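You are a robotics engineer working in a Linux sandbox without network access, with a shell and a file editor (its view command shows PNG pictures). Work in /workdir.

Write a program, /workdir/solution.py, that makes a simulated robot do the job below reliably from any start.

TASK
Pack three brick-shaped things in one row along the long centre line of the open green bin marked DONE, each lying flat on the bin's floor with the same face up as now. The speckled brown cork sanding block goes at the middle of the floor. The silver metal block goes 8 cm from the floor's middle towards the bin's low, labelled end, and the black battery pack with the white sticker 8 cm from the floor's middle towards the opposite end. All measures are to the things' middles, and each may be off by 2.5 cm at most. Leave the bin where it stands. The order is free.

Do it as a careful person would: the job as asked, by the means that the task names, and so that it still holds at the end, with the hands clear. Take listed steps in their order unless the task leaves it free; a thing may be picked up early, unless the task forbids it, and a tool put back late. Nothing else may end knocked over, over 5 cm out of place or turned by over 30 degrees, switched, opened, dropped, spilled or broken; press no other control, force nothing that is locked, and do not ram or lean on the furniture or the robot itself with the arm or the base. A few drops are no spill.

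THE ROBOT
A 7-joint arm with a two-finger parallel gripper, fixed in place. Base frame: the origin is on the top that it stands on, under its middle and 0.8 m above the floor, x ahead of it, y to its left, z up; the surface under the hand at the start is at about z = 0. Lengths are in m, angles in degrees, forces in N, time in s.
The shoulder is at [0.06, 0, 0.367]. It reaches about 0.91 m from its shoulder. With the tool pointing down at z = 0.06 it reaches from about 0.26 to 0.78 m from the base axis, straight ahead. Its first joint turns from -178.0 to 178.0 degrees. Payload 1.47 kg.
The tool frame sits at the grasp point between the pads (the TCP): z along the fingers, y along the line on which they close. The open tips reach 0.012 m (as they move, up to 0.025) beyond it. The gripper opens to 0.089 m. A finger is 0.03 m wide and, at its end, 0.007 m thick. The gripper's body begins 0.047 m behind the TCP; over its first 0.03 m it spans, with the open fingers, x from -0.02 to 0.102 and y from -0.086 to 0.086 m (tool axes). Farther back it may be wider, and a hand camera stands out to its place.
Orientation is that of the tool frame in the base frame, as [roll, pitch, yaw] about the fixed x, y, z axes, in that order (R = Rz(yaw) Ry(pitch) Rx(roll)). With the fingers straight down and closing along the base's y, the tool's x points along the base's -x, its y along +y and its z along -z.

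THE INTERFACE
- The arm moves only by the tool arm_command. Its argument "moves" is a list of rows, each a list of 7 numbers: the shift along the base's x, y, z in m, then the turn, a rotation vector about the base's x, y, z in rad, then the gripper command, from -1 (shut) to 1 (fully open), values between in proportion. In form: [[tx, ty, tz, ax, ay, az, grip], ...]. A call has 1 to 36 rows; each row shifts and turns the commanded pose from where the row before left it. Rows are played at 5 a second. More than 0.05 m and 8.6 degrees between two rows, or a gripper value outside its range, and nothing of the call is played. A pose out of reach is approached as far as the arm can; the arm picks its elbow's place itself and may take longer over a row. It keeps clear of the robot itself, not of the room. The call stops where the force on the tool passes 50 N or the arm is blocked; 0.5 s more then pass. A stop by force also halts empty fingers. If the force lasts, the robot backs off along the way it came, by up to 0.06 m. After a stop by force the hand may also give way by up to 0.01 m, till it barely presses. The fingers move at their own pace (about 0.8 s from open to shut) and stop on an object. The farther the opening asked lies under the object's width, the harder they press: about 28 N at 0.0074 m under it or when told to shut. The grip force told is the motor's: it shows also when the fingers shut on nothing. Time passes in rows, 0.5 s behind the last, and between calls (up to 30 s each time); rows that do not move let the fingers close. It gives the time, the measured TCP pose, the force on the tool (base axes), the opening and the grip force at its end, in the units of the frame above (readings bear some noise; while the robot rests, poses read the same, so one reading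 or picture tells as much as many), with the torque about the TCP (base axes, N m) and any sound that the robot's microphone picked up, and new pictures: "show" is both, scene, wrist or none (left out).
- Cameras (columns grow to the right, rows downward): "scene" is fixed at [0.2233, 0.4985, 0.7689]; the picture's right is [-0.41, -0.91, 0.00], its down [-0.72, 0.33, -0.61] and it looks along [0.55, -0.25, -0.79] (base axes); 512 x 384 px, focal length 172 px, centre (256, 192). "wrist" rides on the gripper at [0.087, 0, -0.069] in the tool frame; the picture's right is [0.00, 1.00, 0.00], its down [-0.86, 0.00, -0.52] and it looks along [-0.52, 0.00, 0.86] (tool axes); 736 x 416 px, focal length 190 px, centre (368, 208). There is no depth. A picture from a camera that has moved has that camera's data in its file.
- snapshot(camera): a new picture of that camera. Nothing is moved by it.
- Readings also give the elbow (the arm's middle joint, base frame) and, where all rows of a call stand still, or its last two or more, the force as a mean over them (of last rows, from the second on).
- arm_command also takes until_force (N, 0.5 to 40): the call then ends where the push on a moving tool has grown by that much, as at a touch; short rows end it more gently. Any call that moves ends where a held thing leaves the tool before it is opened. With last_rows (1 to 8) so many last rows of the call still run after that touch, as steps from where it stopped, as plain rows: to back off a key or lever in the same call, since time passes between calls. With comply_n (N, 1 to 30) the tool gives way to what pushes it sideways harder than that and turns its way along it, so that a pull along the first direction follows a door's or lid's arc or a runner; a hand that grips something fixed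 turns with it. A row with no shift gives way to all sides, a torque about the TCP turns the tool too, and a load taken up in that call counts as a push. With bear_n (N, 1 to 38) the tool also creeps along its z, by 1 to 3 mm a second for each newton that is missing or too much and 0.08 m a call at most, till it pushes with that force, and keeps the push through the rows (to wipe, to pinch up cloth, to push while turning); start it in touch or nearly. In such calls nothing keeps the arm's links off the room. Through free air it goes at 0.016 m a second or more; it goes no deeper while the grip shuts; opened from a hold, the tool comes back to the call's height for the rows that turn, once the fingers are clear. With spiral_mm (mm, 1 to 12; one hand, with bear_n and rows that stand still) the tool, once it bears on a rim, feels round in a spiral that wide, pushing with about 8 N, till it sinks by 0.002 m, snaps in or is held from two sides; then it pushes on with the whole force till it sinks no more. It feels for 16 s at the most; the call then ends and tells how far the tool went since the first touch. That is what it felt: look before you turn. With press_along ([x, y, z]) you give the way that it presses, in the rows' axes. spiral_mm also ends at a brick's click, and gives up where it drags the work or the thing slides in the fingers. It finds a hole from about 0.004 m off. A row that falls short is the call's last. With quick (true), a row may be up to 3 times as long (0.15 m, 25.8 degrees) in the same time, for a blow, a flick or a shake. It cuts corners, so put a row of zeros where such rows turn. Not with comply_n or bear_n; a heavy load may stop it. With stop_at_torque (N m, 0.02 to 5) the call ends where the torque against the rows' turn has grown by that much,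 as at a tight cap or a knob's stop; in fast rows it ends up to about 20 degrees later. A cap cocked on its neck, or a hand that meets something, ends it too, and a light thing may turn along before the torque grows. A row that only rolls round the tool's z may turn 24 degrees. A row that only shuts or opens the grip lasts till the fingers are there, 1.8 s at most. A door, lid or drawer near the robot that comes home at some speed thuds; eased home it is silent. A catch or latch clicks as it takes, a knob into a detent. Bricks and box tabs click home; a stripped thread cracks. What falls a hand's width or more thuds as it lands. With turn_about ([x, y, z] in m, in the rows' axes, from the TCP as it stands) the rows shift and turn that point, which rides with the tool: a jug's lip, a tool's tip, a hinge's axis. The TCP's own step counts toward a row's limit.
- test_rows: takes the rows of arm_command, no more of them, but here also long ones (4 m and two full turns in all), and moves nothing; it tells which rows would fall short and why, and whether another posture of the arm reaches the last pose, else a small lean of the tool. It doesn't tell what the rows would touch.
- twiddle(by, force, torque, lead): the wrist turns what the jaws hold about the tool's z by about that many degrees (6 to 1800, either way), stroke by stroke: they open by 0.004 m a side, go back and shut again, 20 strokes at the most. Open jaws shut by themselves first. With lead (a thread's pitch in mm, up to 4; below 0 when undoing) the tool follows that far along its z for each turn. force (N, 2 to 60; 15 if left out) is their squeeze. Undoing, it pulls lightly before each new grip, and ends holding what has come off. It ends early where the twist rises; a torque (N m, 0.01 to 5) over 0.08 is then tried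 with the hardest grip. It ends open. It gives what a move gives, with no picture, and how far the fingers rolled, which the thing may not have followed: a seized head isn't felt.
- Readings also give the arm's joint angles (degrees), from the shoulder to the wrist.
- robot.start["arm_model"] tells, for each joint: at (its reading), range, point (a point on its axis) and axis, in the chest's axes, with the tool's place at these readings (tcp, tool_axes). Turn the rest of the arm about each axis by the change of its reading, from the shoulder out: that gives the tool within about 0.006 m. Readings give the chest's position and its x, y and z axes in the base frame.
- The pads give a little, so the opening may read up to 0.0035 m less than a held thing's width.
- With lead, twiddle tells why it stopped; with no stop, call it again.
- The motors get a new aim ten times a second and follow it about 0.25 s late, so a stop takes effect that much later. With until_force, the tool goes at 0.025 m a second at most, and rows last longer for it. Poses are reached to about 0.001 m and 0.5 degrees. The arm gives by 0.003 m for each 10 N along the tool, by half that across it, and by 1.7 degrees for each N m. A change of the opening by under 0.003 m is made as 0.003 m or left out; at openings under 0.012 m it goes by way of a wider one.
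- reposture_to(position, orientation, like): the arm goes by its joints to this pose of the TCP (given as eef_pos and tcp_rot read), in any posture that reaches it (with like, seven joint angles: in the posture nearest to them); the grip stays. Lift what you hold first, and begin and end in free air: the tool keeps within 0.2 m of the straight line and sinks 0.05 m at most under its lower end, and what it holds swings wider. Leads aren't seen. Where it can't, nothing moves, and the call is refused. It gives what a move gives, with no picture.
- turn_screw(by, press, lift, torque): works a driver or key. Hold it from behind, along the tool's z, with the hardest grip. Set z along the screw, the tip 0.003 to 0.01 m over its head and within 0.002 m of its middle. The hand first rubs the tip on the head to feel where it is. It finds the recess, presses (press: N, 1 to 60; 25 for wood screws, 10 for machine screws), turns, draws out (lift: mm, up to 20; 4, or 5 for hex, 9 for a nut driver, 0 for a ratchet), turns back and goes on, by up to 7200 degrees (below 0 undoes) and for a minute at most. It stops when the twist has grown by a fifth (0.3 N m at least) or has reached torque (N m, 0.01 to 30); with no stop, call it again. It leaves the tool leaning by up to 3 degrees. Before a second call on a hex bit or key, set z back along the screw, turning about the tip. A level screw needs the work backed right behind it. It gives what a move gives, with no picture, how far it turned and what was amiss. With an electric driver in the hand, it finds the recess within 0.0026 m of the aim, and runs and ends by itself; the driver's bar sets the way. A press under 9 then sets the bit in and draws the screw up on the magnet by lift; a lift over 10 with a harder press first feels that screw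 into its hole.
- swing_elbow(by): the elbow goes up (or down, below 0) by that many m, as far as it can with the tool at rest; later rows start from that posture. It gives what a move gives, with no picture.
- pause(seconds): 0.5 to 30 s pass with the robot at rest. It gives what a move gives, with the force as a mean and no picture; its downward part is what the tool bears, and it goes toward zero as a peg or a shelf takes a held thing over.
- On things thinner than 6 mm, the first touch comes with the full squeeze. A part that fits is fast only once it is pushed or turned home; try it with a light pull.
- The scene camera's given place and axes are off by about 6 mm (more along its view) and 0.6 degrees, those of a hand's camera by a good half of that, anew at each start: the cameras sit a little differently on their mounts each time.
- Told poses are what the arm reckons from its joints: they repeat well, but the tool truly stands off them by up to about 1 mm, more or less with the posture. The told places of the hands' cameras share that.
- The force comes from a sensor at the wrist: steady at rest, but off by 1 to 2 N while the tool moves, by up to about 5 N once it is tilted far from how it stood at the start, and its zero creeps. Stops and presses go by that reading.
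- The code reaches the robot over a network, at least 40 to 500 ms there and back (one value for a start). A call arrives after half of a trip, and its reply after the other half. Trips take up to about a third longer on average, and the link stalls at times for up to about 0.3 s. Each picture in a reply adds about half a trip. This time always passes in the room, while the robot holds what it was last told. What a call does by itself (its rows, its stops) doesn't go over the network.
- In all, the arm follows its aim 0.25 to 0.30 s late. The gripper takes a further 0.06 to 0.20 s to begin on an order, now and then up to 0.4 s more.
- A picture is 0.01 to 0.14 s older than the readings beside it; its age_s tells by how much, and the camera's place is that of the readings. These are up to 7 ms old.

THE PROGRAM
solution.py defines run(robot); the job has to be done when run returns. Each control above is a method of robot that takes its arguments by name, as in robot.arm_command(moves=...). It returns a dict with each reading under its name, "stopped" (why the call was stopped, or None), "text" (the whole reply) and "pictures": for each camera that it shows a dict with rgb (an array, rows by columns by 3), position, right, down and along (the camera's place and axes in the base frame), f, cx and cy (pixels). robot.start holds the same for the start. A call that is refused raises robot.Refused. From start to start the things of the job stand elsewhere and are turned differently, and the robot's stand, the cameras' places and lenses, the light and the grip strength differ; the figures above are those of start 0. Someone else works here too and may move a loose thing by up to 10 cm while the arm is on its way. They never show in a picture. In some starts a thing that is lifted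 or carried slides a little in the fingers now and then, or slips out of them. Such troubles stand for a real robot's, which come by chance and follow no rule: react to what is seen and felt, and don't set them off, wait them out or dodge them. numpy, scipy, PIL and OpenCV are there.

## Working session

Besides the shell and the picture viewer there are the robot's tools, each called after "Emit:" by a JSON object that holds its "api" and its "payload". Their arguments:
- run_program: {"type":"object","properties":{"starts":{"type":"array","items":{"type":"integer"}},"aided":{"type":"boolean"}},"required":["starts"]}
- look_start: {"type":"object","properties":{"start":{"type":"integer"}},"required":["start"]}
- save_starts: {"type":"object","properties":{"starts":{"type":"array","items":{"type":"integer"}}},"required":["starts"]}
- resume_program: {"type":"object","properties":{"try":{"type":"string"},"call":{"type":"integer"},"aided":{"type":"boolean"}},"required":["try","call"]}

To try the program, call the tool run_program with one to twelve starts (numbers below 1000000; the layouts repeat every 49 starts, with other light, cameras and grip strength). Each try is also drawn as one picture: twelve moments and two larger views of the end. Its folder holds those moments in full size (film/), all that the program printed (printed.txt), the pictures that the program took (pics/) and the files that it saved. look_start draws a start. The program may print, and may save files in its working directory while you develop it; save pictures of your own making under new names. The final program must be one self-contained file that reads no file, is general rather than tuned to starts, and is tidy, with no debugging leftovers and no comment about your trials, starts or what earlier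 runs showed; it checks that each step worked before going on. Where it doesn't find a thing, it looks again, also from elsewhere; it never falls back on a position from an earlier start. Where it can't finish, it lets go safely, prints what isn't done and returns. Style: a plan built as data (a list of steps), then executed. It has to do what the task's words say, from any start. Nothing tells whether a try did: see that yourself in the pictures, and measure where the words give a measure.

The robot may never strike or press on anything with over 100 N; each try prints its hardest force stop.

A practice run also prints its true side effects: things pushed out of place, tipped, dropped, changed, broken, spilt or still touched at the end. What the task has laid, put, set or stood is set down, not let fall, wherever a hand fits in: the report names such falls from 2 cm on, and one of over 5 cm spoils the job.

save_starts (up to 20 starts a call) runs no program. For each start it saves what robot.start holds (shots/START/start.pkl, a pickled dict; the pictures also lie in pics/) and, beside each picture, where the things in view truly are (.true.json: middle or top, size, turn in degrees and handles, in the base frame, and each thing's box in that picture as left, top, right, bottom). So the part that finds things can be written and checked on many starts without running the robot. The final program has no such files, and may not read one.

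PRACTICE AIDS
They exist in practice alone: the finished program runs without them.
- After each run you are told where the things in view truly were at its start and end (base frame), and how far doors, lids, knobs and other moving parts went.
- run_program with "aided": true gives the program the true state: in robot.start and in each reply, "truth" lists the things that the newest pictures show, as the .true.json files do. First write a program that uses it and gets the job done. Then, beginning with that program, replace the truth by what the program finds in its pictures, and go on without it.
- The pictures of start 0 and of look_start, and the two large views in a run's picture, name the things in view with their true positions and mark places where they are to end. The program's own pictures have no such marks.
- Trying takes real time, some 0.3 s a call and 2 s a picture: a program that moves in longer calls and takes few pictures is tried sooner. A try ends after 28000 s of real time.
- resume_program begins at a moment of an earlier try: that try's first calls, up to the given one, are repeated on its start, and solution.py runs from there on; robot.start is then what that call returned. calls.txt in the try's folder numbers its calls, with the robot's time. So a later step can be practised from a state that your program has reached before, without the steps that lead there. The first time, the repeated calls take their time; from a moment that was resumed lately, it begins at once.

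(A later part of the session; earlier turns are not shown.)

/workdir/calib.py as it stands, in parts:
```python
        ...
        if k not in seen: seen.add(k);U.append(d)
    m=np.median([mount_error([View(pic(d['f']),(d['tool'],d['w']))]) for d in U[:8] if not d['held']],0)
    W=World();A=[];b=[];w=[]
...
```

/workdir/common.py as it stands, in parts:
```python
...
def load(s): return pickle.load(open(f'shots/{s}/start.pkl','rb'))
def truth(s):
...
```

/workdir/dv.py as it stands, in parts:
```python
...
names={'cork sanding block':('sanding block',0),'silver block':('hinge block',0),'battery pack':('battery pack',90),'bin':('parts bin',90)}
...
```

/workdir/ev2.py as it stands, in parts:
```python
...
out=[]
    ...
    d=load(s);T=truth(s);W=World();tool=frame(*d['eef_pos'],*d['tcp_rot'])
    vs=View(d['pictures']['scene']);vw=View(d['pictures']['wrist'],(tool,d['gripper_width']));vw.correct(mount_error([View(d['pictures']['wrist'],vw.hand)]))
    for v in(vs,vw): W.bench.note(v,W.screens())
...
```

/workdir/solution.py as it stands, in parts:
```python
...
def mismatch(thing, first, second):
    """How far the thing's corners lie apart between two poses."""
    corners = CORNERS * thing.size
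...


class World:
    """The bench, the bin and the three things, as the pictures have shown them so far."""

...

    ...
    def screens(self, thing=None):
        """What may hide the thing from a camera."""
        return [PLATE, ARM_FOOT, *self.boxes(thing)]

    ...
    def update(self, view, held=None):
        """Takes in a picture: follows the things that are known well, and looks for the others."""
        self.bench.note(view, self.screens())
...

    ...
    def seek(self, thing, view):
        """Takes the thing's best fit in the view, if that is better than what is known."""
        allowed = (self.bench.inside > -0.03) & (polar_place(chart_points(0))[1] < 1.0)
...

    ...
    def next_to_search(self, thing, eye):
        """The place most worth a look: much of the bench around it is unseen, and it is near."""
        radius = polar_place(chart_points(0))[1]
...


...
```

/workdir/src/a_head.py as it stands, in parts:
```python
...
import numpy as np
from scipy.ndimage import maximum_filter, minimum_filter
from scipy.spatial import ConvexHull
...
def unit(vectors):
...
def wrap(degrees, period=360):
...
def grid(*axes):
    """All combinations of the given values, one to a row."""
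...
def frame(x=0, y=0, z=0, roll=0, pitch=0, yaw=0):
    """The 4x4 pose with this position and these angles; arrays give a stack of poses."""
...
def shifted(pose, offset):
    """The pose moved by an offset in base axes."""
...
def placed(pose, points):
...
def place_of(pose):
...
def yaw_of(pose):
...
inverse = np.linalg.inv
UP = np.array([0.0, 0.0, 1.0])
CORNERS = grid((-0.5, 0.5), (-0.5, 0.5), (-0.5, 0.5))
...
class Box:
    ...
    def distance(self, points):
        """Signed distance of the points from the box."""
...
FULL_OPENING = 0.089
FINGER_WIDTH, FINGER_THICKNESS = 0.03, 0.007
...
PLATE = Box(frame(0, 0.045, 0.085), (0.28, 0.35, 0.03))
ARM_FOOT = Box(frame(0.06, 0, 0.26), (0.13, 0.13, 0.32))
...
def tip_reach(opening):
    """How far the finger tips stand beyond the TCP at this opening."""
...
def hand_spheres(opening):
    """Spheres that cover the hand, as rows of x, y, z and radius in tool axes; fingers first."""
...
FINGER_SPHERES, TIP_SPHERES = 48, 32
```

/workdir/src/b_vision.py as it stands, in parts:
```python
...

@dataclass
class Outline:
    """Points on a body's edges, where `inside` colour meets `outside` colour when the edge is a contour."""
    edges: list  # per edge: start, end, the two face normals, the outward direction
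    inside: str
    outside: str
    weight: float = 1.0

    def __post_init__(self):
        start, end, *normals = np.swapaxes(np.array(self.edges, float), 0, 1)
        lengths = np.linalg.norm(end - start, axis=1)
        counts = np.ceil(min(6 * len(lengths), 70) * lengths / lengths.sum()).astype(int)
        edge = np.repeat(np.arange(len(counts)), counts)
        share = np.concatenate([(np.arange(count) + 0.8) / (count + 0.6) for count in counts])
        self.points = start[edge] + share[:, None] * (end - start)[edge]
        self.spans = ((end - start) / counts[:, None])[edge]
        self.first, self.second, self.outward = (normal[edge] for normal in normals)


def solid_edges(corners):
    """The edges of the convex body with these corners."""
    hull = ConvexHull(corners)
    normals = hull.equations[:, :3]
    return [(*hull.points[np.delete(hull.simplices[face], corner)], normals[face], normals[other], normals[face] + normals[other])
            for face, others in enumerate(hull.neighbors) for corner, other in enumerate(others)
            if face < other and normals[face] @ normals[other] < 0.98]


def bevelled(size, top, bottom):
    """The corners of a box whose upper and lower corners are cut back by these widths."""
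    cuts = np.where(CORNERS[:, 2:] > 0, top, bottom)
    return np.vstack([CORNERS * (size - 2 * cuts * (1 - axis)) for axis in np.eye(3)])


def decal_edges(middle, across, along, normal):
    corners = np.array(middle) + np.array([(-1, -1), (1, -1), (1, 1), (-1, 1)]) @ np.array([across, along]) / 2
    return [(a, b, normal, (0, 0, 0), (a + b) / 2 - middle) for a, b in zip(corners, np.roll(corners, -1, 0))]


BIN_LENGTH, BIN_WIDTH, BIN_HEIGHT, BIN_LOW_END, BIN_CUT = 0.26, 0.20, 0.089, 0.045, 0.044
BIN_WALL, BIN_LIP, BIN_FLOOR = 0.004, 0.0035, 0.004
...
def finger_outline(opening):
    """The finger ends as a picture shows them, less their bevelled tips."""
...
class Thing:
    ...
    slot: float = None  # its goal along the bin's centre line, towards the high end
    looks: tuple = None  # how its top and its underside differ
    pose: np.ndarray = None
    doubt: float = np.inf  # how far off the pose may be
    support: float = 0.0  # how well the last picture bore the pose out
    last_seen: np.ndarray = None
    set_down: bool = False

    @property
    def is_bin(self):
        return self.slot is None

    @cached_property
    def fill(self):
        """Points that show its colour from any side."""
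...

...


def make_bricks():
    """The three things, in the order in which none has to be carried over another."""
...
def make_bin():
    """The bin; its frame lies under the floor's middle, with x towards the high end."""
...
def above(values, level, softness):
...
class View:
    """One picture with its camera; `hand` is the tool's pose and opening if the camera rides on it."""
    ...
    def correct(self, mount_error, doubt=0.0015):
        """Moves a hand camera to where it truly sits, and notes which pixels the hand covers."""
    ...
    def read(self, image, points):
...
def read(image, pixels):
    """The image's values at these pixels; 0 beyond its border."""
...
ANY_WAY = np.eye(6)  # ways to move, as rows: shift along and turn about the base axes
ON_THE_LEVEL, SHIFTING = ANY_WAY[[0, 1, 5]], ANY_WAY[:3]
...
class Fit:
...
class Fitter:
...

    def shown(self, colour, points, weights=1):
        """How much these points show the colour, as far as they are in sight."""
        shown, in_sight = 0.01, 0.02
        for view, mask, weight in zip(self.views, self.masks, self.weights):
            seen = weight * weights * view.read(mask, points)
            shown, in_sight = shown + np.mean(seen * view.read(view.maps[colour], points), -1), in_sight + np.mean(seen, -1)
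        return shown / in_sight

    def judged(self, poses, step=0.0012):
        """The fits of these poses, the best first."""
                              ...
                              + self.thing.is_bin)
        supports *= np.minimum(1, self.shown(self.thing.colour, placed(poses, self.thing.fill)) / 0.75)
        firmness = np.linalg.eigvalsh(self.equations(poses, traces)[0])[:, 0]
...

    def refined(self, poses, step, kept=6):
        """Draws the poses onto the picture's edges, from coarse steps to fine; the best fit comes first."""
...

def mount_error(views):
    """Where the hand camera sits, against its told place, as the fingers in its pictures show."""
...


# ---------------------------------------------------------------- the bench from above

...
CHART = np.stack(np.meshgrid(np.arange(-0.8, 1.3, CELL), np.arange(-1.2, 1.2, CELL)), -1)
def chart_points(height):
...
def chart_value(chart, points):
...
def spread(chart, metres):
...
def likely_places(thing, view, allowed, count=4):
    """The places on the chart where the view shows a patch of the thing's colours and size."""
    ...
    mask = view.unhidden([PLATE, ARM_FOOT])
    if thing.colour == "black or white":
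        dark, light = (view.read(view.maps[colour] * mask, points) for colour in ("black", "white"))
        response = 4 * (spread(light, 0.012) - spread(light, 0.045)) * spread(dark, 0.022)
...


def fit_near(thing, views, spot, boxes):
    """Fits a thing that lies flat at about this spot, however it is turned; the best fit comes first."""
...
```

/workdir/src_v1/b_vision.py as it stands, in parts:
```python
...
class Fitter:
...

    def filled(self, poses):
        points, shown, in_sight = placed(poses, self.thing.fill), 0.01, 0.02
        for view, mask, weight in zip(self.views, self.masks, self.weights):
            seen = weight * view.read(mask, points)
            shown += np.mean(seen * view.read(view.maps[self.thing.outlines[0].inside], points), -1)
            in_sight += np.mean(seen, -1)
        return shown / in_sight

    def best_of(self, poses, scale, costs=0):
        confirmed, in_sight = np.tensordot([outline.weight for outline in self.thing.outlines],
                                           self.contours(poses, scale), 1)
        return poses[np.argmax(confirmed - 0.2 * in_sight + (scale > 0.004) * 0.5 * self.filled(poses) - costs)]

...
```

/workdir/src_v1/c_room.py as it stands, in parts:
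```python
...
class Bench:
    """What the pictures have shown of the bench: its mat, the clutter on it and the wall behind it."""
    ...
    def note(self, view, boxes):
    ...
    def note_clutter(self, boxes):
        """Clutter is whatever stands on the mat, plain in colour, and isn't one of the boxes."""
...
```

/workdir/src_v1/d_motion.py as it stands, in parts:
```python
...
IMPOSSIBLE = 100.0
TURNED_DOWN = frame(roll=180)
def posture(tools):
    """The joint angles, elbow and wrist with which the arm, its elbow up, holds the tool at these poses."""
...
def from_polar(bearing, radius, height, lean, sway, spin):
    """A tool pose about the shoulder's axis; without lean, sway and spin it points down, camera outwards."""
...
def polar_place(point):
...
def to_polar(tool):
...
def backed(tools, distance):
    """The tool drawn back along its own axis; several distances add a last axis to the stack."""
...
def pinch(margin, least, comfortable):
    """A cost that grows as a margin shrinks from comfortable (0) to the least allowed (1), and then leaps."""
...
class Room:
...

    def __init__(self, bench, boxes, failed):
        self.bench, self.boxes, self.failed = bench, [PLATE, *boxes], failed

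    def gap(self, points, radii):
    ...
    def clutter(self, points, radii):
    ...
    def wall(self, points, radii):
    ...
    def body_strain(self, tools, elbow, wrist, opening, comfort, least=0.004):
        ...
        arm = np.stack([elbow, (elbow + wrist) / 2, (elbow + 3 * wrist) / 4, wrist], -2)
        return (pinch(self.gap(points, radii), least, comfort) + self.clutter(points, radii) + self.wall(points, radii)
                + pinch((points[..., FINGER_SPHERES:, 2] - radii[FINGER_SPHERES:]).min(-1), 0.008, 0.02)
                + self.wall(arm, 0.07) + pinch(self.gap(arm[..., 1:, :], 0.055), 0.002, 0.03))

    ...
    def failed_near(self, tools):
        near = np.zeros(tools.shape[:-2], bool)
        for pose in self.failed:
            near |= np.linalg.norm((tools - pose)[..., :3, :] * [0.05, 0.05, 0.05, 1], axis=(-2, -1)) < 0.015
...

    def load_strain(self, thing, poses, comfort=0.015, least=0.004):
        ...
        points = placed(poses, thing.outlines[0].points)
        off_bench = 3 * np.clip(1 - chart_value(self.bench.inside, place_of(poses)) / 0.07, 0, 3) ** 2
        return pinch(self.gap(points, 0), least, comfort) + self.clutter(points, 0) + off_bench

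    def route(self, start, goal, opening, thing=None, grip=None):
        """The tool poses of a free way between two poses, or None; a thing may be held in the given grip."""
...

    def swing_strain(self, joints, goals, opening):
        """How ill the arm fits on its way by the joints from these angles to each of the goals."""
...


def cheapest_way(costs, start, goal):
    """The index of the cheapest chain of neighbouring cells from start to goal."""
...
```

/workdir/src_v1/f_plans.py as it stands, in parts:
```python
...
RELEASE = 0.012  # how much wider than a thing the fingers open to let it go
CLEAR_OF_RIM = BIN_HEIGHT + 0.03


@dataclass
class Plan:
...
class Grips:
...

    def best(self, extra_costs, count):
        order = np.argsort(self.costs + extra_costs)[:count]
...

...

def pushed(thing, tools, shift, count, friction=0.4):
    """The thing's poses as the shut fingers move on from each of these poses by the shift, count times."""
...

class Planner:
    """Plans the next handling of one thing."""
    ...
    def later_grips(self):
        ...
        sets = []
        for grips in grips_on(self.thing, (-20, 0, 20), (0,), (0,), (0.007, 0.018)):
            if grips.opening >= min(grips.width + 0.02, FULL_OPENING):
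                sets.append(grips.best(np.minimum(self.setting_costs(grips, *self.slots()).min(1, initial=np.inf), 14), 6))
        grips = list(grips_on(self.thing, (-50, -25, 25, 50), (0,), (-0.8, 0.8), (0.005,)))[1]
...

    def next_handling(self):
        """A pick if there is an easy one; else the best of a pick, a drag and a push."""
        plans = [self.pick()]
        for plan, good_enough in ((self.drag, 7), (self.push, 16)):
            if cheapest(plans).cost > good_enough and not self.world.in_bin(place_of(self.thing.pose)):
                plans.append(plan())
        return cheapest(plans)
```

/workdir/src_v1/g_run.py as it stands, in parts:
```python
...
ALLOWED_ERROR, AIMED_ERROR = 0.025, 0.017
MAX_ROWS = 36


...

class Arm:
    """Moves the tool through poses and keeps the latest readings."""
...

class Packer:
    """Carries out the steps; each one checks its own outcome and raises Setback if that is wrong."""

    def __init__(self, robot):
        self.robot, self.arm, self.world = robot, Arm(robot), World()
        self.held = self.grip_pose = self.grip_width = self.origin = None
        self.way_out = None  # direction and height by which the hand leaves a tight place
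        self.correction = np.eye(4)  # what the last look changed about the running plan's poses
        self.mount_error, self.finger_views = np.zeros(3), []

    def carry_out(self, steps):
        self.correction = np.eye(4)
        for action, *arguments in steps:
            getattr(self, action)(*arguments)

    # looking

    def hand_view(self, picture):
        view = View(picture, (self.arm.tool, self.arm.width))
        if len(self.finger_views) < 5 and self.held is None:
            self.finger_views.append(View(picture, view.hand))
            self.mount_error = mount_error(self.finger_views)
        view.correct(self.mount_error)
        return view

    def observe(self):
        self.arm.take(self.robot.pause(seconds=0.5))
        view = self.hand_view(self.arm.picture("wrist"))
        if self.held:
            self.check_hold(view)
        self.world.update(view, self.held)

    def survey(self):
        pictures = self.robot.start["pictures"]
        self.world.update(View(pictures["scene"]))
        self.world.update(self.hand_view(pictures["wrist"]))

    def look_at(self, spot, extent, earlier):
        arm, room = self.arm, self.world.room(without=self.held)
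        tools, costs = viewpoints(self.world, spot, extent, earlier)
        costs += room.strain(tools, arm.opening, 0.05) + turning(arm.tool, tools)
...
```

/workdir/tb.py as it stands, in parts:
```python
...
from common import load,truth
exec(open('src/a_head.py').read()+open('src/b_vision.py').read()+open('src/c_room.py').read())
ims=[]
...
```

```bash
cd /workdir; python - <<'E'
s=open('src/b_vision.py').read()
s=s.replace('''    set_down: bool = False

''','''    set_down: bool = False  # the hand laid it where it is
    disturbed: bool = False  # it fell or was pushed, so it may lie on any face or lean on something

''')
s=s.replace('''    doubt: float


class Fitter''','''    doubt: float

    @property
    def merit(self):
        return self.support * self.in_sight ** 0.25


class Fitter''')
s=s.replace('''    if thing.colour == "black or white":
''','''    if thing.colour == "black or white" and not thing.disturbed:
''')
s+='''

FACES = frame(roll=[0, 180, 90, -90, 0, 0], pitch=[0, 0, 0, 0, 90, -90])  # a thing turned to lie on each of its faces
HALF_TURNS = frame(roll=[0, 180])


def face_of(poses):
    """Which of FACES a thing at these poses is nearest to; 0 is the right way up."""
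    return np.argmax(poses[..., 2, :3] @ FACES[:, 2, :3].T, -1)


def resting_poses(thing, ground, yaws):
    """The thing on each of its faces and turned by each of the yaws, over this point on the ground."""
    lying = shifted(FACES, (np.abs(FACES[:, 2, :3]) @ thing.size / 2)[:, None] * UP)
    return (frame(*ground, yaw=yaws) @ lying[:, None]).reshape(-1, 4, 4)


def fit_tumbled(thing, views, ground, boxes):
    """Fits a thing near this point on the ground that may lie on any face, or lean on something."""
    poses, step = resting_poses(thing, ground, np.arange(0, 180, 22.5)), thing.size[1] / 10
    fitter = Fitter(thing, views, ground, boxes)
    fits = fitter.refined(poses, step, kept=12)
    if fits[0].support < 0.88:
        tilts = frame(roll=[0, 30, -30, 0, 0], pitch=[0, 0, 0, 30, -30])
        poses = shifted(poses[:, None] @ tilts, 0.015 * UP).reshape(-1, 4, 4)
        leaning = Fitter(thing, views, ground, boxes, ANY_WAY).refined(poses, step, kept=24)
        fits += [Fit(fit.pose, fit.support - 0.05, fit.in_sight, fitter.doubt) for fit in leaning]
    fits = [Fit(fit.pose @ turn, fit.support, fit.in_sight, fit.doubt) for fit in fits for turn in HALF_TURNS]
    return max(fits, key=lambda fit: fit.merit + 0.02 * fit.pose[2, 2] + 0.5 * fitter.right_way_round(fit.pose))
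'''
s=s.replace('''    def judged(self''','''    def right_way_round(self, pose):
        """Above 0 where the thing's top and underside look as they should at this pose, below 0 where not."""
        evidence = 0
        for side, colour in zip((0.5, -0.5), self.thing.looks):
            points = placed(pose, grid((-0.2, -0.1, 0, 0.1, 0.2), (-0.25, 0, 0.25), (side,)) * self.thing.size)
            for view, mask, weight in zip(self.views, self.masks, self.weights):
                facing = np.clip(unit(view.eye - points) @ pose[:3, 2] * side * 4 - 0.3, 0, 1) * view.read(mask, points)
                evidence += weight * np.mean(facing * (view.read(view.colour(colour), points) - 0.5))
        return evidence

    def judged(self''')
s=s.replace('looks: tuple = None','looks: tuple = ()')
s=s.replace('''    def shown(self, colour, points, weights=1):
        """How much these points show the colour, as far as they are in sight."""
        shown, in_sight = 0.01, 0.02
        for view, mask, weight in zip(self.views, self.masks, self.weights):
            seen = weight * weights * view.read(mask, points)
            shown, in_sight = shown + np.mean(seen * view.read(view.maps[colour], points), -1), in_sight + np.mean(seen, -1)
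        return shown / in_sight
''','''    def filled(self, poses):
        """How much of the thing shows its colour at each pose, as far as it is in sight."""
        points, shown, in_sight = placed(poses, self.thing.fill), 0.01, 0.02
        for view, mask, weight in zip(self.views, self.masks, self.weights):
            seen = weight * view.read(mask, points)
            shown += np.mean(seen * view.read(view.maps[self.thing.colour], points), -1)
            in_sight += np.mean(seen, -1)
        return shown / in_sight
''').replace('self.shown(self.thing.colour, placed(poses, self.thing.fill))','self.filled(poses)')
open('src/b_vision.py','w').write(s)

s=open('src/d_motion.py').read()
s=s.replace('''    def __init__(self, bench, boxes, failed):
        self.bench, self.boxes, self.failed = bench, [PLATE, *boxes], failed
''','''    def __init__(self, world, without=None):
        self.world, self.bench, self.boxes = world, world.bench, [PLATE, *world.boxes(without)]
''').replace('for pose in self.failed:','for pose in self.world.failed:')
s=s.replace('''        return (pinch(self.gap(points, radii), least, comfort) + self.clutter(points, radii) + self.wall(points, radii)
                + pinch((points[..., FINGER_SPHERES:, 2] - radii[FINGER_SPHERES:]).min(-1), 0.008, 0.02)
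''','''        heights = points[..., 2] - radii - self.world.ground_under(place_of(tools))[..., 2:]
        return (pinch(self.gap(points, radii), least, comfort) + self.clutter(points, radii) + self.wall(points, radii)
                + pinch(heights[..., FINGER_SPHERES:].min(-1), 0.008, 0.02) + IMPOSSIBLE * (heights.min(-1) < 0.001)
''')
s=s.replace("off_bench = 3 * np.clip(1 - chart_value(self.bench.inside, place_of(poses)) / 0.07, 0, 3) ** 2","off_bench = 3 * np.clip((0.07 - chart_value(self.bench.inside, place_of(poses))) / 0.04, 0, 3) ** 2")
old=s[s.index('    def route('):s.index('    def swing_strain')]
new='''    def carrying_strain(self, thing, poses):
        """How ill a thing is carried at these poses: best low, and over nothing but free mat or floor."""
        underside = placed(poses, CORNERS * thing.size)[..., 2].min(-1)
        dropped = shifted(poses, -underside[..., None] * UP)
        return (self.load_strain(thing, poses, 0.03) + pinch(underside, 0.005, 0.04) + 4 * underside
                + np.minimum(2 * self.load_strain(thing, dropped, 0.02), 4))

    def route(self, start, goal, opening, thing=None, grip=None):
        """The tool poses of a free way between two poses, or None; a thing may be held in the given grip."""
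        for detour in (0, 0.32):
            tools, ends = lattice(start, goal, detour)
            costs = 0.2 + self.strain(tools, opening, 0.035)
            if thing is None:
                costs += np.maximum(0.16 - tools[..., 2, 3], 0) * 10
            else:
                costs += self.carrying_strain(thing, tools @ inverse(grip))
            costs[ends[0]] = costs[ends[1]] = 0.1
            nodes = cheapest_way(costs, *ends)
            if costs[nodes].max() < 2:
                break
        return tools[nodes] if costs[nodes].max() < IMPOSSIBLE else None

'''
s=s.replace(old,new)
old=s[s.index('def cheapest_way'):]
new='''def lattice(start, goal, detour):
    """Tool poses between two poses, by progress, height and step to the side, and the indices of the two."""
    first, last = to_polar(start), to_polar(goal) + [1e-3, 0, 0, 0, 0, 0]
    swing = np.radians(np.clip(abs(last[0] - first[0]), 1e-4, 150))
    count = 3 + int(np.max(np.abs(last - first) / [1.5 / max(first[1], last[1]), 0.026, 1, 8, 8, 10]))
    share = np.linspace(0, 1, count)
    bearing, _, _, *turns = (first + share[:, None] * (last - first)).T
    chord = np.sin(swing) / (np.sin((1 - share) * swing) / first[1] + np.sin(share * swing) / last[1])
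    line = place_of(from_polar(bearing, chord, 0, 0, 0, 0))
    steps = np.arange(-detour, detour + 0.01, 0.032)
    places = line[:, None] + steps[:, None] * unit(np.cross(np.gradient(line, axis=0), UP))[:, None]
    heights = np.arange(min(first[2], last[2]), max(first[2], last[2], 0.18) + 0.08, 0.018)
    tools = from_polar(*np.array(polar_place(places))[:, :, None], heights[:, None], *np.array(turns)[..., None, None])
    ends = [(index, np.argmin(np.abs(heights - pose[2, 3])), len(steps) // 2) for index, pose in ((0, start), (count - 1, goal))]
    tools[ends[0]], tools[ends[1]] = start, goal
    return tools, ends


def cheapest_way(costs, start, goal):
    """The index of the cheapest chain of neighbouring cells from start to goal."""
    moves = grid(*[(-1, 0, 1)] * costs.ndim).astype(int)
    lengths = np.linalg.norm(moves, axis=1)
    to_go, last = np.full(costs.shape, np.inf), None
    to_go[goal] = 0
    while not np.array_equal(to_go, last):
        last, to_go = to_go, np.minimum(to_go, costs + grey_erosion(
            to_go, structure=-0.3 * lengths.reshape((3,) * costs.ndim), mode="nearest"))
    nodes = [start]
    while nodes[-1] != goal:
        around = np.clip(nodes[-1] + moves, 0, np.array(costs.shape) - 1)
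        nodes.append(tuple(around[np.argmin(to_go[tuple(around.T)] + 0.3 * lengths)]))
    return tuple(np.transpose(nodes))
'''
s=s.replace(old,new)
open('src/d_motion.py','w').write(s)
s=open('src/a_head.py').read().replace('import maximum_filter, minimum_filter','import grey_erosion, maximum_filter');open('src/a_head.py','w').write(s)
E
cat > src/e_world.py <<'E'
# ---------------------------------------------------------------- what is known

CONFIRMED = 0.007  # the doubt under which a pose is good enough to act on
SURE, PLAUSIBLE = 0.66, 0.45  # levels of support


def mismatch(thing, first, second):
    """How far the thing's corners lie apart between two poses."""
    corners = CORNERS * thing.size
    gaps = np.linalg.norm(placed(first, corners)[:, None] - placed(second, corners), axis=-1)
    return gaps.diagonal().max() if thing.is_bin else gaps.min(1).max()


class World:
    """The bench, the bin and the three things, as the pictures have shown them so far."""

    def __init__(self):
        self.bench, self.bin, self.bricks = Bench(), make_bin(), make_bricks()
        self.things = [self.bin, *self.bricks]
        self.failed = []  # tool poses that the arm didn't get to

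    def boxes(self, without=None):
        return [box for thing in self.things if thing is not without for box in thing.boxes()]

    def screens(self, thing=None):
        """What may hide the thing from a camera."""
        return [PLATE, ARM_FOOT, *self.boxes(thing)]

    def in_bin(self, points):
        if self.bin.pose is None:
            return np.zeros(points.shape[:-1], bool)
        return Box(self.bin.pose, self.bin.size).distance(points * [1, 1, 0]) < 0

    def ground_under(self, points):
        return points * [1, 1, 0] + BIN_FLOOR * self.in_bin(points)[..., None] * UP

    def resting_at(self, thing, point):
        return point * [1, 1, 0] if thing.is_bin else self.ground_under(point) + thing.size[2] / 2 * UP

    def slot_error(self, thing):
        if max(thing.doubt, self.bin.doubt) > CONFIRMED or thing.pose[2, 2] < 0.99:
            return np.inf
        return np.linalg.norm((inverse(self.bin.pose) @ thing.pose)[:2, 3] - [thing.slot, 0])

    def update(self, view, held=None):
        """Takes in a picture: follows the things that are known well, and looks for the others."""
        self.bench.note(view, self.screens())
        for thing in self.things:
            if thing is not held and thing.doubt <= CONFIRMED and view.hand:
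                self.follow(thing, view)
            if thing is not held and thing.doubt > CONFIRMED:
                self.seek(thing, view)
        self.bench.note_clutter(self.boxes())

    def follow(self, thing, view):
        fitter = Fitter(thing, [view], place_of(thing.pose), self.screens(thing))
        if fitter.doubt > 0.005 or fitter.judged(thing.pose[None])[0].in_sight < 0.4:
            return
        fit = fitter.refined(thing.pose[None], 0.002)[0]
        if fit.support < PLAUSIBLE:
            thing.doubt, thing.support = 2 * CONFIRMED, 0
        elif fit.support > SURE and (fit.doubt < 1.3 * thing.doubt or mismatch(thing, fit.pose, thing.pose) > 2 * fit.doubt):
            thing.pose, thing.doubt, thing.support = fit.pose, min(fit.doubt, CONFIRMED), fit.merit

    def candidates(self, thing, view):
        """The spots at which the thing is worth fitting: where it is thought to be, and where its colour shows."""
        allowed = (self.bench.inside > -0.03) & (polar_place(chart_points(0))[1] < 1.0)
        if not view.hand:
            allowed &= ~self.bench.searched
        if thing.pose is not None and thing.disturbed:
            allowed &= np.linalg.norm(CHART - thing.pose[:2, 3], axis=-1) < 0.2
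        guesses = [place_of(thing.pose)] if thing.pose is not None and view.hand else []
        return guesses + [np.append(spot, 0) for spot in likely_places(thing, view, allowed)]

    def is_taken(self, thing, pose):
        return not thing.is_bin and any(other.support > SURE and np.linalg.norm(place_of(other.pose - pose)[:2]) < 0.03
                                        for other in self.bricks[:self.bricks.index(thing)])

    def seek(self, thing, view):
        """Takes the thing's best fit in the view, if that is better than what is known."""
        for spot in self.candidates(thing, view):
            fit, *rivals = fit_near(thing, [view], self.resting_at(thing, spot), self.screens(thing))
            unclear = any(rival.support > fit.support - 0.05 and mismatch(thing, rival.pose, fit.pose) > 0.02 for rival in rivals)
            if unclear or fit.support < SURE or fit.in_sight < (0.7 if thing.is_bin else 0.45):
                fit.doubt = max(fit.doubt, 2 * CONFIRMED)
            if thing.pose is not None and np.linalg.norm(place_of(fit.pose - thing.pose)) < 0.05:
                better = fit.doubt < 0.8 * thing.doubt or fit.merit > thing.support and (
                    fit.doubt < 1.2 * thing.doubt or thing.support == 0)
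            else:
                better = fit.merit > thing.support or fit.doubt <= CONFIRMED < thing.doubt
            if better and fit.merit > PLAUSIBLE and not self.is_taken(thing, fit.pose):
                thing.pose, thing.doubt, thing.support = fit.pose, fit.doubt, fit.merit

    def seek_tumbled(self, thing, views):
        """Takes the best fit of a disturbed thing in several views."""
        fit = max((fit_tumbled(thing, views, self.ground_under(spot), self.screens(thing))
                   for spot in self.candidates(thing, views[-1])[:3]), key=lambda fit: fit.merit)
        thing.doubt = min(fit.doubt, CONFIRMED) if fit.merit > SURE else 2 * CONFIRMED
        if fit.merit > PLAUSIBLE:
            thing.pose, thing.support = fit.pose, fit.merit

    def forget(self, thing):
        thing.last_seen, thing.pose, thing.doubt, thing.support = place_of(thing.pose), None, np.inf, 0

    def next_to_search(self, thing, eye):
        """The place most worth a look: much of the bench around it is unseen, and it is near."""
        radius = polar_place(chart_points(0))[1]
        unseen = (self.bench.inside > 0.02) & ~self.bench.searched & (radius < 0.95)
        unseen &= np.linalg.norm(CHART, axis=-1) > 0.16
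        near = eye if thing.last_seen is None else thing.last_seen
        worth = spread(unseen.astype(np.float32), 0.08) * unseen / (0.3 + np.linalg.norm(CHART - near[:2], axis=-1))
        if worth.max() > 0.1:
            return np.append(CHART.reshape(-1, 2)[np.argmax(worth)], 0)
E
python - <<'E'
s=open('/workdir/src/f_plans.py').read()
s=s.replace('''CLEAR_OF_RIM = BIN_HEIGHT + 0.03
''','''CLEAR_OF_RIM = BIN_HEIGHT + 0.03
LIFT = 0.03  # how high a thing is lifted off, and from how high it is lowered by feel
NO_GATE = 4.0  # the cost of bringing a thing in over a high wall
''')
old=s[s.index('    def best(self, extra_costs'):s.index('def pushed(')]
new='''    def best(self, extra_costs, count, prospects=0):
        order = np.argsort(self.costs + extra_costs + prospects)[:count]
        return Grips(self.width, self.opening, self.poses[order], (self.costs + extra_costs)[order])


def can_span(width):
    return width < FULL_OPENING - 0.012


def grips_on(thing, leans, rolls, offsets, heights):
    """Grips across each width that the fingers span. A lean keeps the pads flat on the thing; a roll doesn't."""
    face = FACES[face_of(thing.pose)]
    size = np.abs(face[:3, :3]) @ thing.size
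    heights = sorted({*heights, max(size[2] - 0.028, heights[-1])})
    for turn, width, length in ((0, size[1], size[0]), (90, size[0], size[1])):
        if not can_span(width):
            continue
        side, lean, roll, offset, height = grid((0, 180), leans, rolls, offsets, heights).T
        poses = frame(yaw=turn + side) @ frame(offset * max(length / 2 - 0.01, 0.012), roll=roll, pitch=lean) @ TURNED_DOWN
        poses = backed(poses, tip_reach(width) - 0.006)
        spheres = hand_spheres(width)
        poses[:, 2, 3] += height + 0.004 - size[2] / 2 - placed(poses, spheres[:10, :3])[..., 2].min(1)
        points = placed(poses, spheres[:, :3])
        depth = size[2] / 2 + 0.003 - np.sort(points[:, :10, 2].reshape(-1, 5, 2), 1)[:, :3].mean(1).max(1)
        palm = Box(np.eye(4), size).distance(points[:, FINGER_SPHERES:]) - spheres[FINGER_SPHERES:, 3]
        costs = (2 * pinch(depth, 0.005, 0.016) + 30 * np.maximum(depth - 0.028, 0) + pinch(palm.min(1), 0.004, 0.01)
                 + pinch(height, 0.002, 0.007) + (lean / 45) ** 2 + np.abs(roll) / 7 + 2 * offset ** 2)
        for opening in sorted({min(width + spare, FULL_OPENING) for spare in (0.016, 0.03)}):
            grips = Grips(width, opening, inverse(face) @ poses, costs + pinch(opening - width, 0.008, 0.028))
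            yield grips.only(costs < IMPOSSIBLE)


'''
s=s.replace(old,new)
old=s[s.index('class Planner:'):s.index('    @cached_property\n    def later_grips')]
new='''@dataclass
class Goals:
    """Poses at which a thing may be set down, their costs, and the poses from which it is carried to them."""
    poses: np.ndarray
    costs: np.ndarray
    gates: np.ndarray = None

    def prospects(self, grips):
        """For each grip, the least cost of a goal at which the fingers point downwards."""
        downwards = grips.poses[:, :3, 2] @ self.poses[:, 2, :3].T < -0.5
        return np.where(downwards, self.costs, IMPOSSIBLE)


class Planner:
    """Plans the next handling of one thing."""

    def __init__(self, world, thing, tool):
        self.world, self.thing, self.tool, self.room = world, thing, tool, Room(world, without=thing)
        self.inside = world.in_bin(place_of(thing.pose))

    @cached_property
    def slots(self):
        """The thing at its place in the bin; from outside it comes in over the low end."""
        thing = self.thing
        x, y, yaw = grid((0, -0.006, 0.006, -0.011, 0.011), (0, -0.009, 0.009), range(0, 360, 90)).T
        poses = self.world.bin.pose @ frame(thing.slot + x, y, BIN_FLOOR + thing.size[2] / 2, yaw=yaw)
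        along_row = thing.size[(yaw // 90 % 2).astype(int)]
        costs = (np.hypot(x, y) / 0.012) ** 2 + np.minimum(pinch(0.085 - along_row, 0, 0.02), 3)
        costs += self.room.load_strain(thing, poses) + np.abs(y) * 30 + IMPOSSIBLE * (np.hypot(x, y) > 0.012)
        gates = self.world.bin.pose @ frame(-(BIN_LENGTH + along_row) / 2 - 0.035, 0, 0.04 + thing.size[2] / 2, yaw=yaw)
        free = costs < IMPOSSIBLE
        return Goals(poses[free], costs[free], None if self.inside else gates[free])

    def turns_left(self, poses):
        """How often the thing has to be set down on another face till it lies the right way up."""
        on_side = 1 if can_span(self.thing.size[0]) else 2
        return np.array([0, 2, on_side, on_side, 1, 1])[face_of(poses)]

    def asides(self, origin):
        """The thing on free mat near this pose, on each of its faces."""
        steps = np.arange(-6, 7) * 0.05
        spots = place_of(origin) * [1, 1, 0] + grid(steps, steps, (0,))
        room = np.minimum.reduce([self.room.gap(spots[:, None] + 0.03 * UP, 0), chart_value(self.world.bench.inside, spots),
                                  chart_value(self.world.bench.clutter_gap, spots)])
        costs = (pinch(room, 0.06, 0.16) + IMPOSSIBLE * self.world.in_bin(spots) + np.linalg.norm(spots - place_of(origin), axis=1)
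                 + ((polar_place(spots)[1] - 0.48) / 0.2) ** 2)
        poses = np.vstack([resting_poses(self.thing, spot, np.arange(0, 360, 30) + yaw_of(origin))
                           for spot in spots[np.argsort(costs)[:2]]])
        return Goals(poses, 10 * self.turns_left(poses) + self.room.load_strain(self.thing, poses, 0.04))

    def gate_costs(self, grip_poses, gates, width):
        return self.room.strain(gates @ grip_poses, width, 0.03) + self.room.load_strain(self.thing, gates, 0.03)

    def setting_costs(self, grips, goals):
        """For each grip and goal, the cost of lowering the thing there and letting go."""
        tools, prospects = goals.poses @ grips.poses[:, None], goals.prospects(grips)
        strains = np.zeros(tools.shape[:2])
        for height in (0, 0.025, 0.05, CLEAR_OF_RIM):
            left = np.maximum(strains, prospects) < IMPOSSIBLE
            strains[left] = np.maximum(strains[left], self.room.strain(shifted(tools[left], height * UP), grips.width + RELEASE))
        if goals.gates is not None:
            gates, same = np.unique(goals.gates, axis=0, return_inverse=True)
            strains += np.minimum(self.gate_costs(grips.poses[:, None], gates, grips.width), NO_GATE)[:, same.ravel()]
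        return strains + prospects

    def taking_costs(self, grips, poses, lifted, backs=(0, 0.02, 0.045, HOVER)):
        """For each pose of the thing and each grip, the cost of reaching in and, if so asked, lifting it out."""
        tools = backed(poses[..., None, :, :] @ grips.poses, backs)
        costs = self.room.strain(tools, grips.opening).max(-1)
        if lifted:
            costs += self.room.load_strain(self.thing, tools @ inverse(grips.poses)[:, None], 0.005, -0.005).max(-1)
        return costs

    def reach_in(self, grips, index):
        tool = self.thing.pose @ grips.poses[index]
        return [("travel", backed(tool, HOVER), grips.opening, tool), ("confirm", self.thing), ("advance", tool),
                ("grip", self.thing, grips.width)]

    def pick(self, goals):
        """Lifts the thing in a grip in which it can also be set down at one of the goals."""
        plans = []
        for grips in grips_on(self.thing, (0, -10, 10, -20, 20, -35, 35, -45, 45, -55, 55), (-7, 0, 7), (-0.5, 0, 0.5), (0.004, 0.008)):
            costs = self.taking_costs(grips, self.thing.pose, True) + turning(self.tool, self.thing.pose @ grips.poses)
            grips = grips.best(costs, 80, goals.prospects(grips).min(1, initial=IMPOSSIBLE))
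            costs = grips.costs + self.setting_costs(grips, goals).min(1, initial=IMPOSSIBLE)
            plans.append(Plan(costs.min(), self.reach_in(grips, np.argmin(costs)) + [("lift", self.thing)]))
        return cheapest(plans)

    def deliver(self, grip, width, goals, landmark=None):
        """Carries the held thing to the best of the goals and sets it down there."""
        costs = self.setting_costs(Grips(width, width, grip[None], np.zeros(1)), goals)[0]
        if costs.min(initial=IMPOSSIBLE) >= IMPOSSIBLE:
            return Plan()
        index = np.argmin(costs + turning(self.tool, goals.poses @ grip))
        tool = goals.poses[index] @ grip
        steps = [("confirm", landmark), ("travel", shifted(tool, LIFT * UP), None, tool), ("lower", goals.poses[index]),
                 ("let_go", width + RELEASE)]
        if goals.gates is not None and self.gate_costs(grip, goals.gates[index], width) < NO_GATE:
            steps.insert(0, ("travel", goals.gates[index] @ grip))
        return Plan(costs[index], steps)

'''
s=s.replace(old,new)
s=s.replace("(0,), (0,), (0.007, 0.018)):","(0,), (0,), (0.007,)):").replace("self.setting_costs(grips, *self.slots()).min(1, initial=np.inf), 14), 6))","self.setting_costs(grips, self.slots).min(1), 14), 6))")
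s=s[:s.index('    def next_handling')]+'''    def next_handling(self):
        """A pick for the bin if there is an easy one; else the best way to a pose that allows one."""
        plans, turns_left = [self.pick(self.slots)], self.turns_left(self.thing.pose)
        if not plans[0].steps and (self.inside or turns_left):
            asides = self.asides(self.thing.pose)
            asides.costs[self.turns_left(asides.poses) >= turns_left + self.inside] = IMPOSSIBLE
            plans.append(self.pick(asides))
        movable = len(self.slots.poses) and self.thing.pose[2, 2] > 0.99
        for plan, good_enough in ((self.drag, 10), (self.push, 18)):
            if movable and cheapest(plans).cost > (IMPOSSIBLE if self.inside else good_enough):
                plans.append(plan())
        return cheapest(plans)
'''
open('/workdir/src/f_plans.py','w').write(s)

s=open('/workdir/src/g_run.py').read()
s=s[:s.index('class Packer:')]+'''class Packer:
    """Carries out the steps; each one checks its own outcome and raises Setback if that is wrong."""

    def __init__(self, robot):
        self.robot, self.arm, self.world = robot, Arm(robot), World()
        self.held = self.grip_pose = self.grip_width = self.origin = None
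        self.way_out = None  # direction and height by which the hand leaves a tight place
        self.correction = np.eye(4)  # what the last look changed about the running plan's poses
        self.mount_errors = []

    def carry_out(self, steps):
        try:
            for action, *arguments in steps:
                getattr(self, action)(*arguments)
        finally:
            self.correction = np.eye(4)

    # looking

    def hand_view(self, picture):
        view = View(picture, (self.arm.tool, self.arm.width))
        if len(self.mount_errors) < 7 and self.held is None:
            self.mount_errors.append(mount_error(view))
        view.correct(np.median(self.mount_errors, 0))
        return view

    def observe(self):
        self.check_grip(self.arm.take(self.robot.pause(seconds=0.5)))
        view = self.hand_view(self.arm.picture("wrist"))
        if self.held:
            self.check_hold(view)
        self.world.update(view, self.held)
        return view

    def survey(self):
        pictures = self.robot.start["pictures"]
        self.world.update(View(pictures["scene"]))
        self.world.update(self.hand_view(pictures["wrist"]))

    def look_at(self, spot, extent, earlier):
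        """Takes a view of the spot, from elsewhere than the earlier tool poses; None if there is no way to one."""
        arm, room = self.arm, Room(self.world)
        for _ in range(4):
            tools, costs = viewpoints(self.world, spot, extent, earlier)
            costs += room.strain(tools, FULL_OPENING, 0.05) + turning(arm.tool, tools)
            swings = costs + room.swing_strain(arm.joints, posture(tools)[0], arm.opening)
            by_joints = arm.off_posture(20) and swings.min() < costs.min() + 5
            if costs.min() >= IMPOSSIBLE:
                break
            earlier.append(tools[np.argmin(swings if by_joints else costs)])
            try:
                if by_joints:
                    self.swing(earlier[-1])
                self.travel(earlier[-1], FULL_OPENING)
                return self.observe()
            except Setback as setback:
                print(f"Going for a look: {setback}.")

    def examine(self, thing, earlier):
        """Looks at the thing from near, and from several sides if it may have tumbled."""
        views, thing.doubt, thing.support = [], max(thing.doubt, 2 * CONFIRMED), 0
        for _ in range(4 if thing.disturbed else 1):
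            view = self.look_at(place_of(thing.pose), thing.size[0], earlier)
            views += [view] if view else []
            if thing.disturbed and len(views) > 1:
                self.world.seek_tumbled(thing, views[-3:])
                if thing.doubt <= CONFIRMED:
                    return

    def locate(self, thing):
        """Finds the thing's pose anew; if it isn't where it was, searches the bench for it."""
        world, earlier = self.world, []
        world.bench.searched[:] = False
        for _ in range(16):
            if thing.pose is None:
                world.update(View(self.arm.picture("scene")))
            if thing.pose is None:
                spot = world.next_to_search(thing, place_of(self.arm.tool))
                if spot is None:
                    break
                self.look_at(spot, 0.3, earlier)
            else:
                spot = place_of(thing.pose)
                self.examine(thing, earlier)
                if thing.doubt <= CONFIRMED:
                    return
            if thing.support == 0:
                world.bench.searched |= np.linalg.norm(CHART - spot[:2], axis=-1) < 0.06
                if thing.pose is not None:
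                    world.forget(thing)
        raise NotFound(f"the {thing.name} wasn't found")

    def confirm(self, thing):
        """A last look before the hand goes in; small changes correct the plan, large ones end it."""
        grip, before = self.grip_pose, thing and thing.pose
        self.observe()
        if self.grip_pose is not grip:
            raise Setback(f"the {self.held.name} has slid in the fingers")
        if thing is not None:
            corners = CORNERS * thing.size
            if thing.doubt > CONFIRMED or np.abs(placed(thing.pose, corners) - placed(before, corners)).max() > 0.007:
                raise Setback(f"the {thing.name} isn't where it was")
            self.correction = thing.pose @ inverse(before)

    def check_hold(self, view):
        """Finds how the held thing sits between the fingers."""
        thing, tool = self.held, self.arm.tool
        thing.pose = tool @ inverse(self.grip_pose)
        freedoms = np.kron(np.eye(2), tool[:3, :3].T)[[0, 2, 4]]  # the ways in which it can slide on the pads
        fitter = Fitter(thing, [view], place_of(thing.pose), [], freedoms)
        sunk, swung = grid((0, 0.012), (0, -20, 20)).T
        fit = fitter.refined(tool @ frame(z=sunk, pitch=swung) @ inverse(self.grip_pose), 0.003)[0]
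        if fit.support > max(SURE, fitter.judged(thing.pose[None])[0].support + 0.1) and mismatch(thing, fit.pose, thing.pose) > 0.005:
            thing.pose, self.grip_pose = fit.pose, inverse(fit.pose) @ tool

    def check_grip(self, stopped):
        if self.held and (self.arm.width < self.grip_width - 0.007 or "left the tool" in str(stopped)):
            thing, self.held = self.held, None
            pose = self.arm.tool @ inverse(self.grip_pose)
            thing.pose = frame(*self.world.resting_at(thing, place_of(pose)), yaw=yaw_of(pose))
            thing.doubt, thing.support, thing.disturbed = 0.05, 0, True
            self.way_out = self.way_out or (UP, max(self.arm.tool[2, 3], CLEAR_OF_RIM))
            raise Setback(f"the {thing.name} slipped out of the fingers")

    # moving

    def arrive(self, stopped, tool):
        self.check_grip(stopped)
        if stopped or self.arm.off_pose(tool):
            self.world.failed.append(tool)
            raise Setback(stopped or "the arm fell short")

    def swing(self, goal):
        try:
            self.arrive(self.arm.swing(goal), goal)
        except self.robot.Refused as refusal:
            self.arrive(str(refusal), goal)

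    def travel(self, goal, opening=None, beyond=None):
        """Goes through free air to the goal, provided that the arm also reaches the pose beyond it."""
        arm, room = self.arm, Room(self.world, without=self.held)
        goal, beyond = self.correction @ goal, self.correction @ (goal if beyond is None else beyond)
        opening = arm.opening if opening is None else opening
        route = room.route(arm.tool, goal, max(opening, arm.width), self.held, self.grip_pose)
        if route is None or not arm.reaches([*route, beyond]):
            if self.held is None and room.swing_strain(arm.joints, posture(goal)[0], max(opening, arm.width)) < IMPOSSIBLE:
                self.swing(goal)
            route = [goal, goal]
            if arm.off_pose(goal) or not arm.reaches([goal, beyond]):
                self.arrive("there is no way to that pose", beyond)
        arm.opening = opening
        self.arrive(arm.move(route[1:]), goal)

    def advance(self, tool):
        tool = self.correction @ tool
        self.way_out = (-tool[:3, 2], self.arm.tool[2, 3])
        self.arrive(self.arm.move([backed(tool, HOVER)]) or self.arm.move([tool], until_force=5), tool)

    def grip(self, thing, width):
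        self.grip_width = width
        self.arm.open_to(width - 0.015)
        if not -0.006 < self.arm.width - width < 0.008:
            thing.disturbed = True
            raise Setback(f"the fingers didn't close squarely on the {thing.name}")

    def lift(self, thing):
        self.held, self.origin, self.grip_pose = thing, thing.pose, inverse(thing.pose) @ self.arm.tool
        thing.set_down, direction = False, self.way_out[0]
        goal = shifted(self.arm.tool, direction * LIFT / direction[2])
        self.arrive(self.arm.move([goal], 0.015), goal)
        thing.pose, self.way_out = self.arm.tool @ inverse(self.grip_pose), None

    def slide(self, path, thing, outcome):
        path = self.correction @ np.array(path)
        thing.pose, thing.doubt, thing.disturbed = self.correction @ outcome, 0.05, True
        self.arrive(self.arm.move(path, until_force=14), path[-1])

    def lower(self, pose):
        """Lowers the held thing to this pose till it is felt to rest."""
        pose = self.correction @ pose
        tool = pose @ self.grip_pose
        self.way_out = (UP, self.arm.tool[2, 3])
        stopped = self.arm.move([shifted(tool, -0.012 * UP)], 0.003, until_force=3)
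        self.check_grip(stopped)
        if not stopped or self.arm.tool[2, 3] > tool[2, 3] + 0.014:
            self.world.failed.append(tool)
            raise Setback(f"the {self.held.name} didn't come to rest where it should")
        thing, self.held, self.way_out = self.held, None, (UP, tool[2, 3] + CLEAR_OF_RIM)
        thing.pose, thing.set_down, thing.disturbed = pose, True, face_of(pose) > 0

    def let_go(self, opening):
        self.arm.open_to(min(opening, FULL_OPENING))
        self.back_out()

    def back_out(self):
        (direction, height), self.way_out = self.way_out, None
        goal = shifted(self.arm.tool, direction * max(height - self.arm.tool[2, 3], 0) / direction[2])
        self.arrive(self.arm.move([goal], 0.015), goal)

    def recover(self):
        """Gets the hand out of a tight place after a setback."""
        if self.way_out is not None:
            if self.held is None and 0 < self.arm.opening < self.arm.width - 0.002:
                self.arm.open_to(min(self.arm.width + RELEASE, FULL_OPENING))
            self.back_out()
        if self.held:
            self.held.pose = self.arm.tool @ inverse(self.grip_pose)

    def put_down_here(self):
        """The last resort for a held thing: straight down till it rests, then let go."""
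        thing, height = self.held, self.arm.tool[2, 3]
        self.check_grip(self.arm.move([shifted(self.arm.tool, -height * UP)], 0.004, until_force=3))
        self.held, self.way_out = None, (UP, max(height, CLEAR_OF_RIM))
        thing.pose, thing.doubt, thing.disturbed = self.arm.tool @ inverse(self.grip_pose), 0.05, True
        self.let_go(self.grip_width + RELEASE)

    # the job

    def is_packed(self, thing, error=AIMED_ERROR):
        return thing.set_down and thing is not self.held and self.world.slot_error(thing) < error

    def next_plan(self, thing):
        world = self.world
        if self.held:
            planner, hold = Planner(world, self.held, self.arm.tool), (self.grip_pose, self.grip_width)
            plan = planner.deliver(*hold, planner.slots, world.bin) if world.bin.doubt <= CONFIRMED else Plan()
            plan = plan if plan.steps else planner.deliver(*hold, planner.asides(self.origin))
            return plan if plan.steps else Plan(0, [("put_down_here",)])
        if world.bin.doubt > CONFIRMED:
            self.locate(world.bin)
        self.locate(thing)
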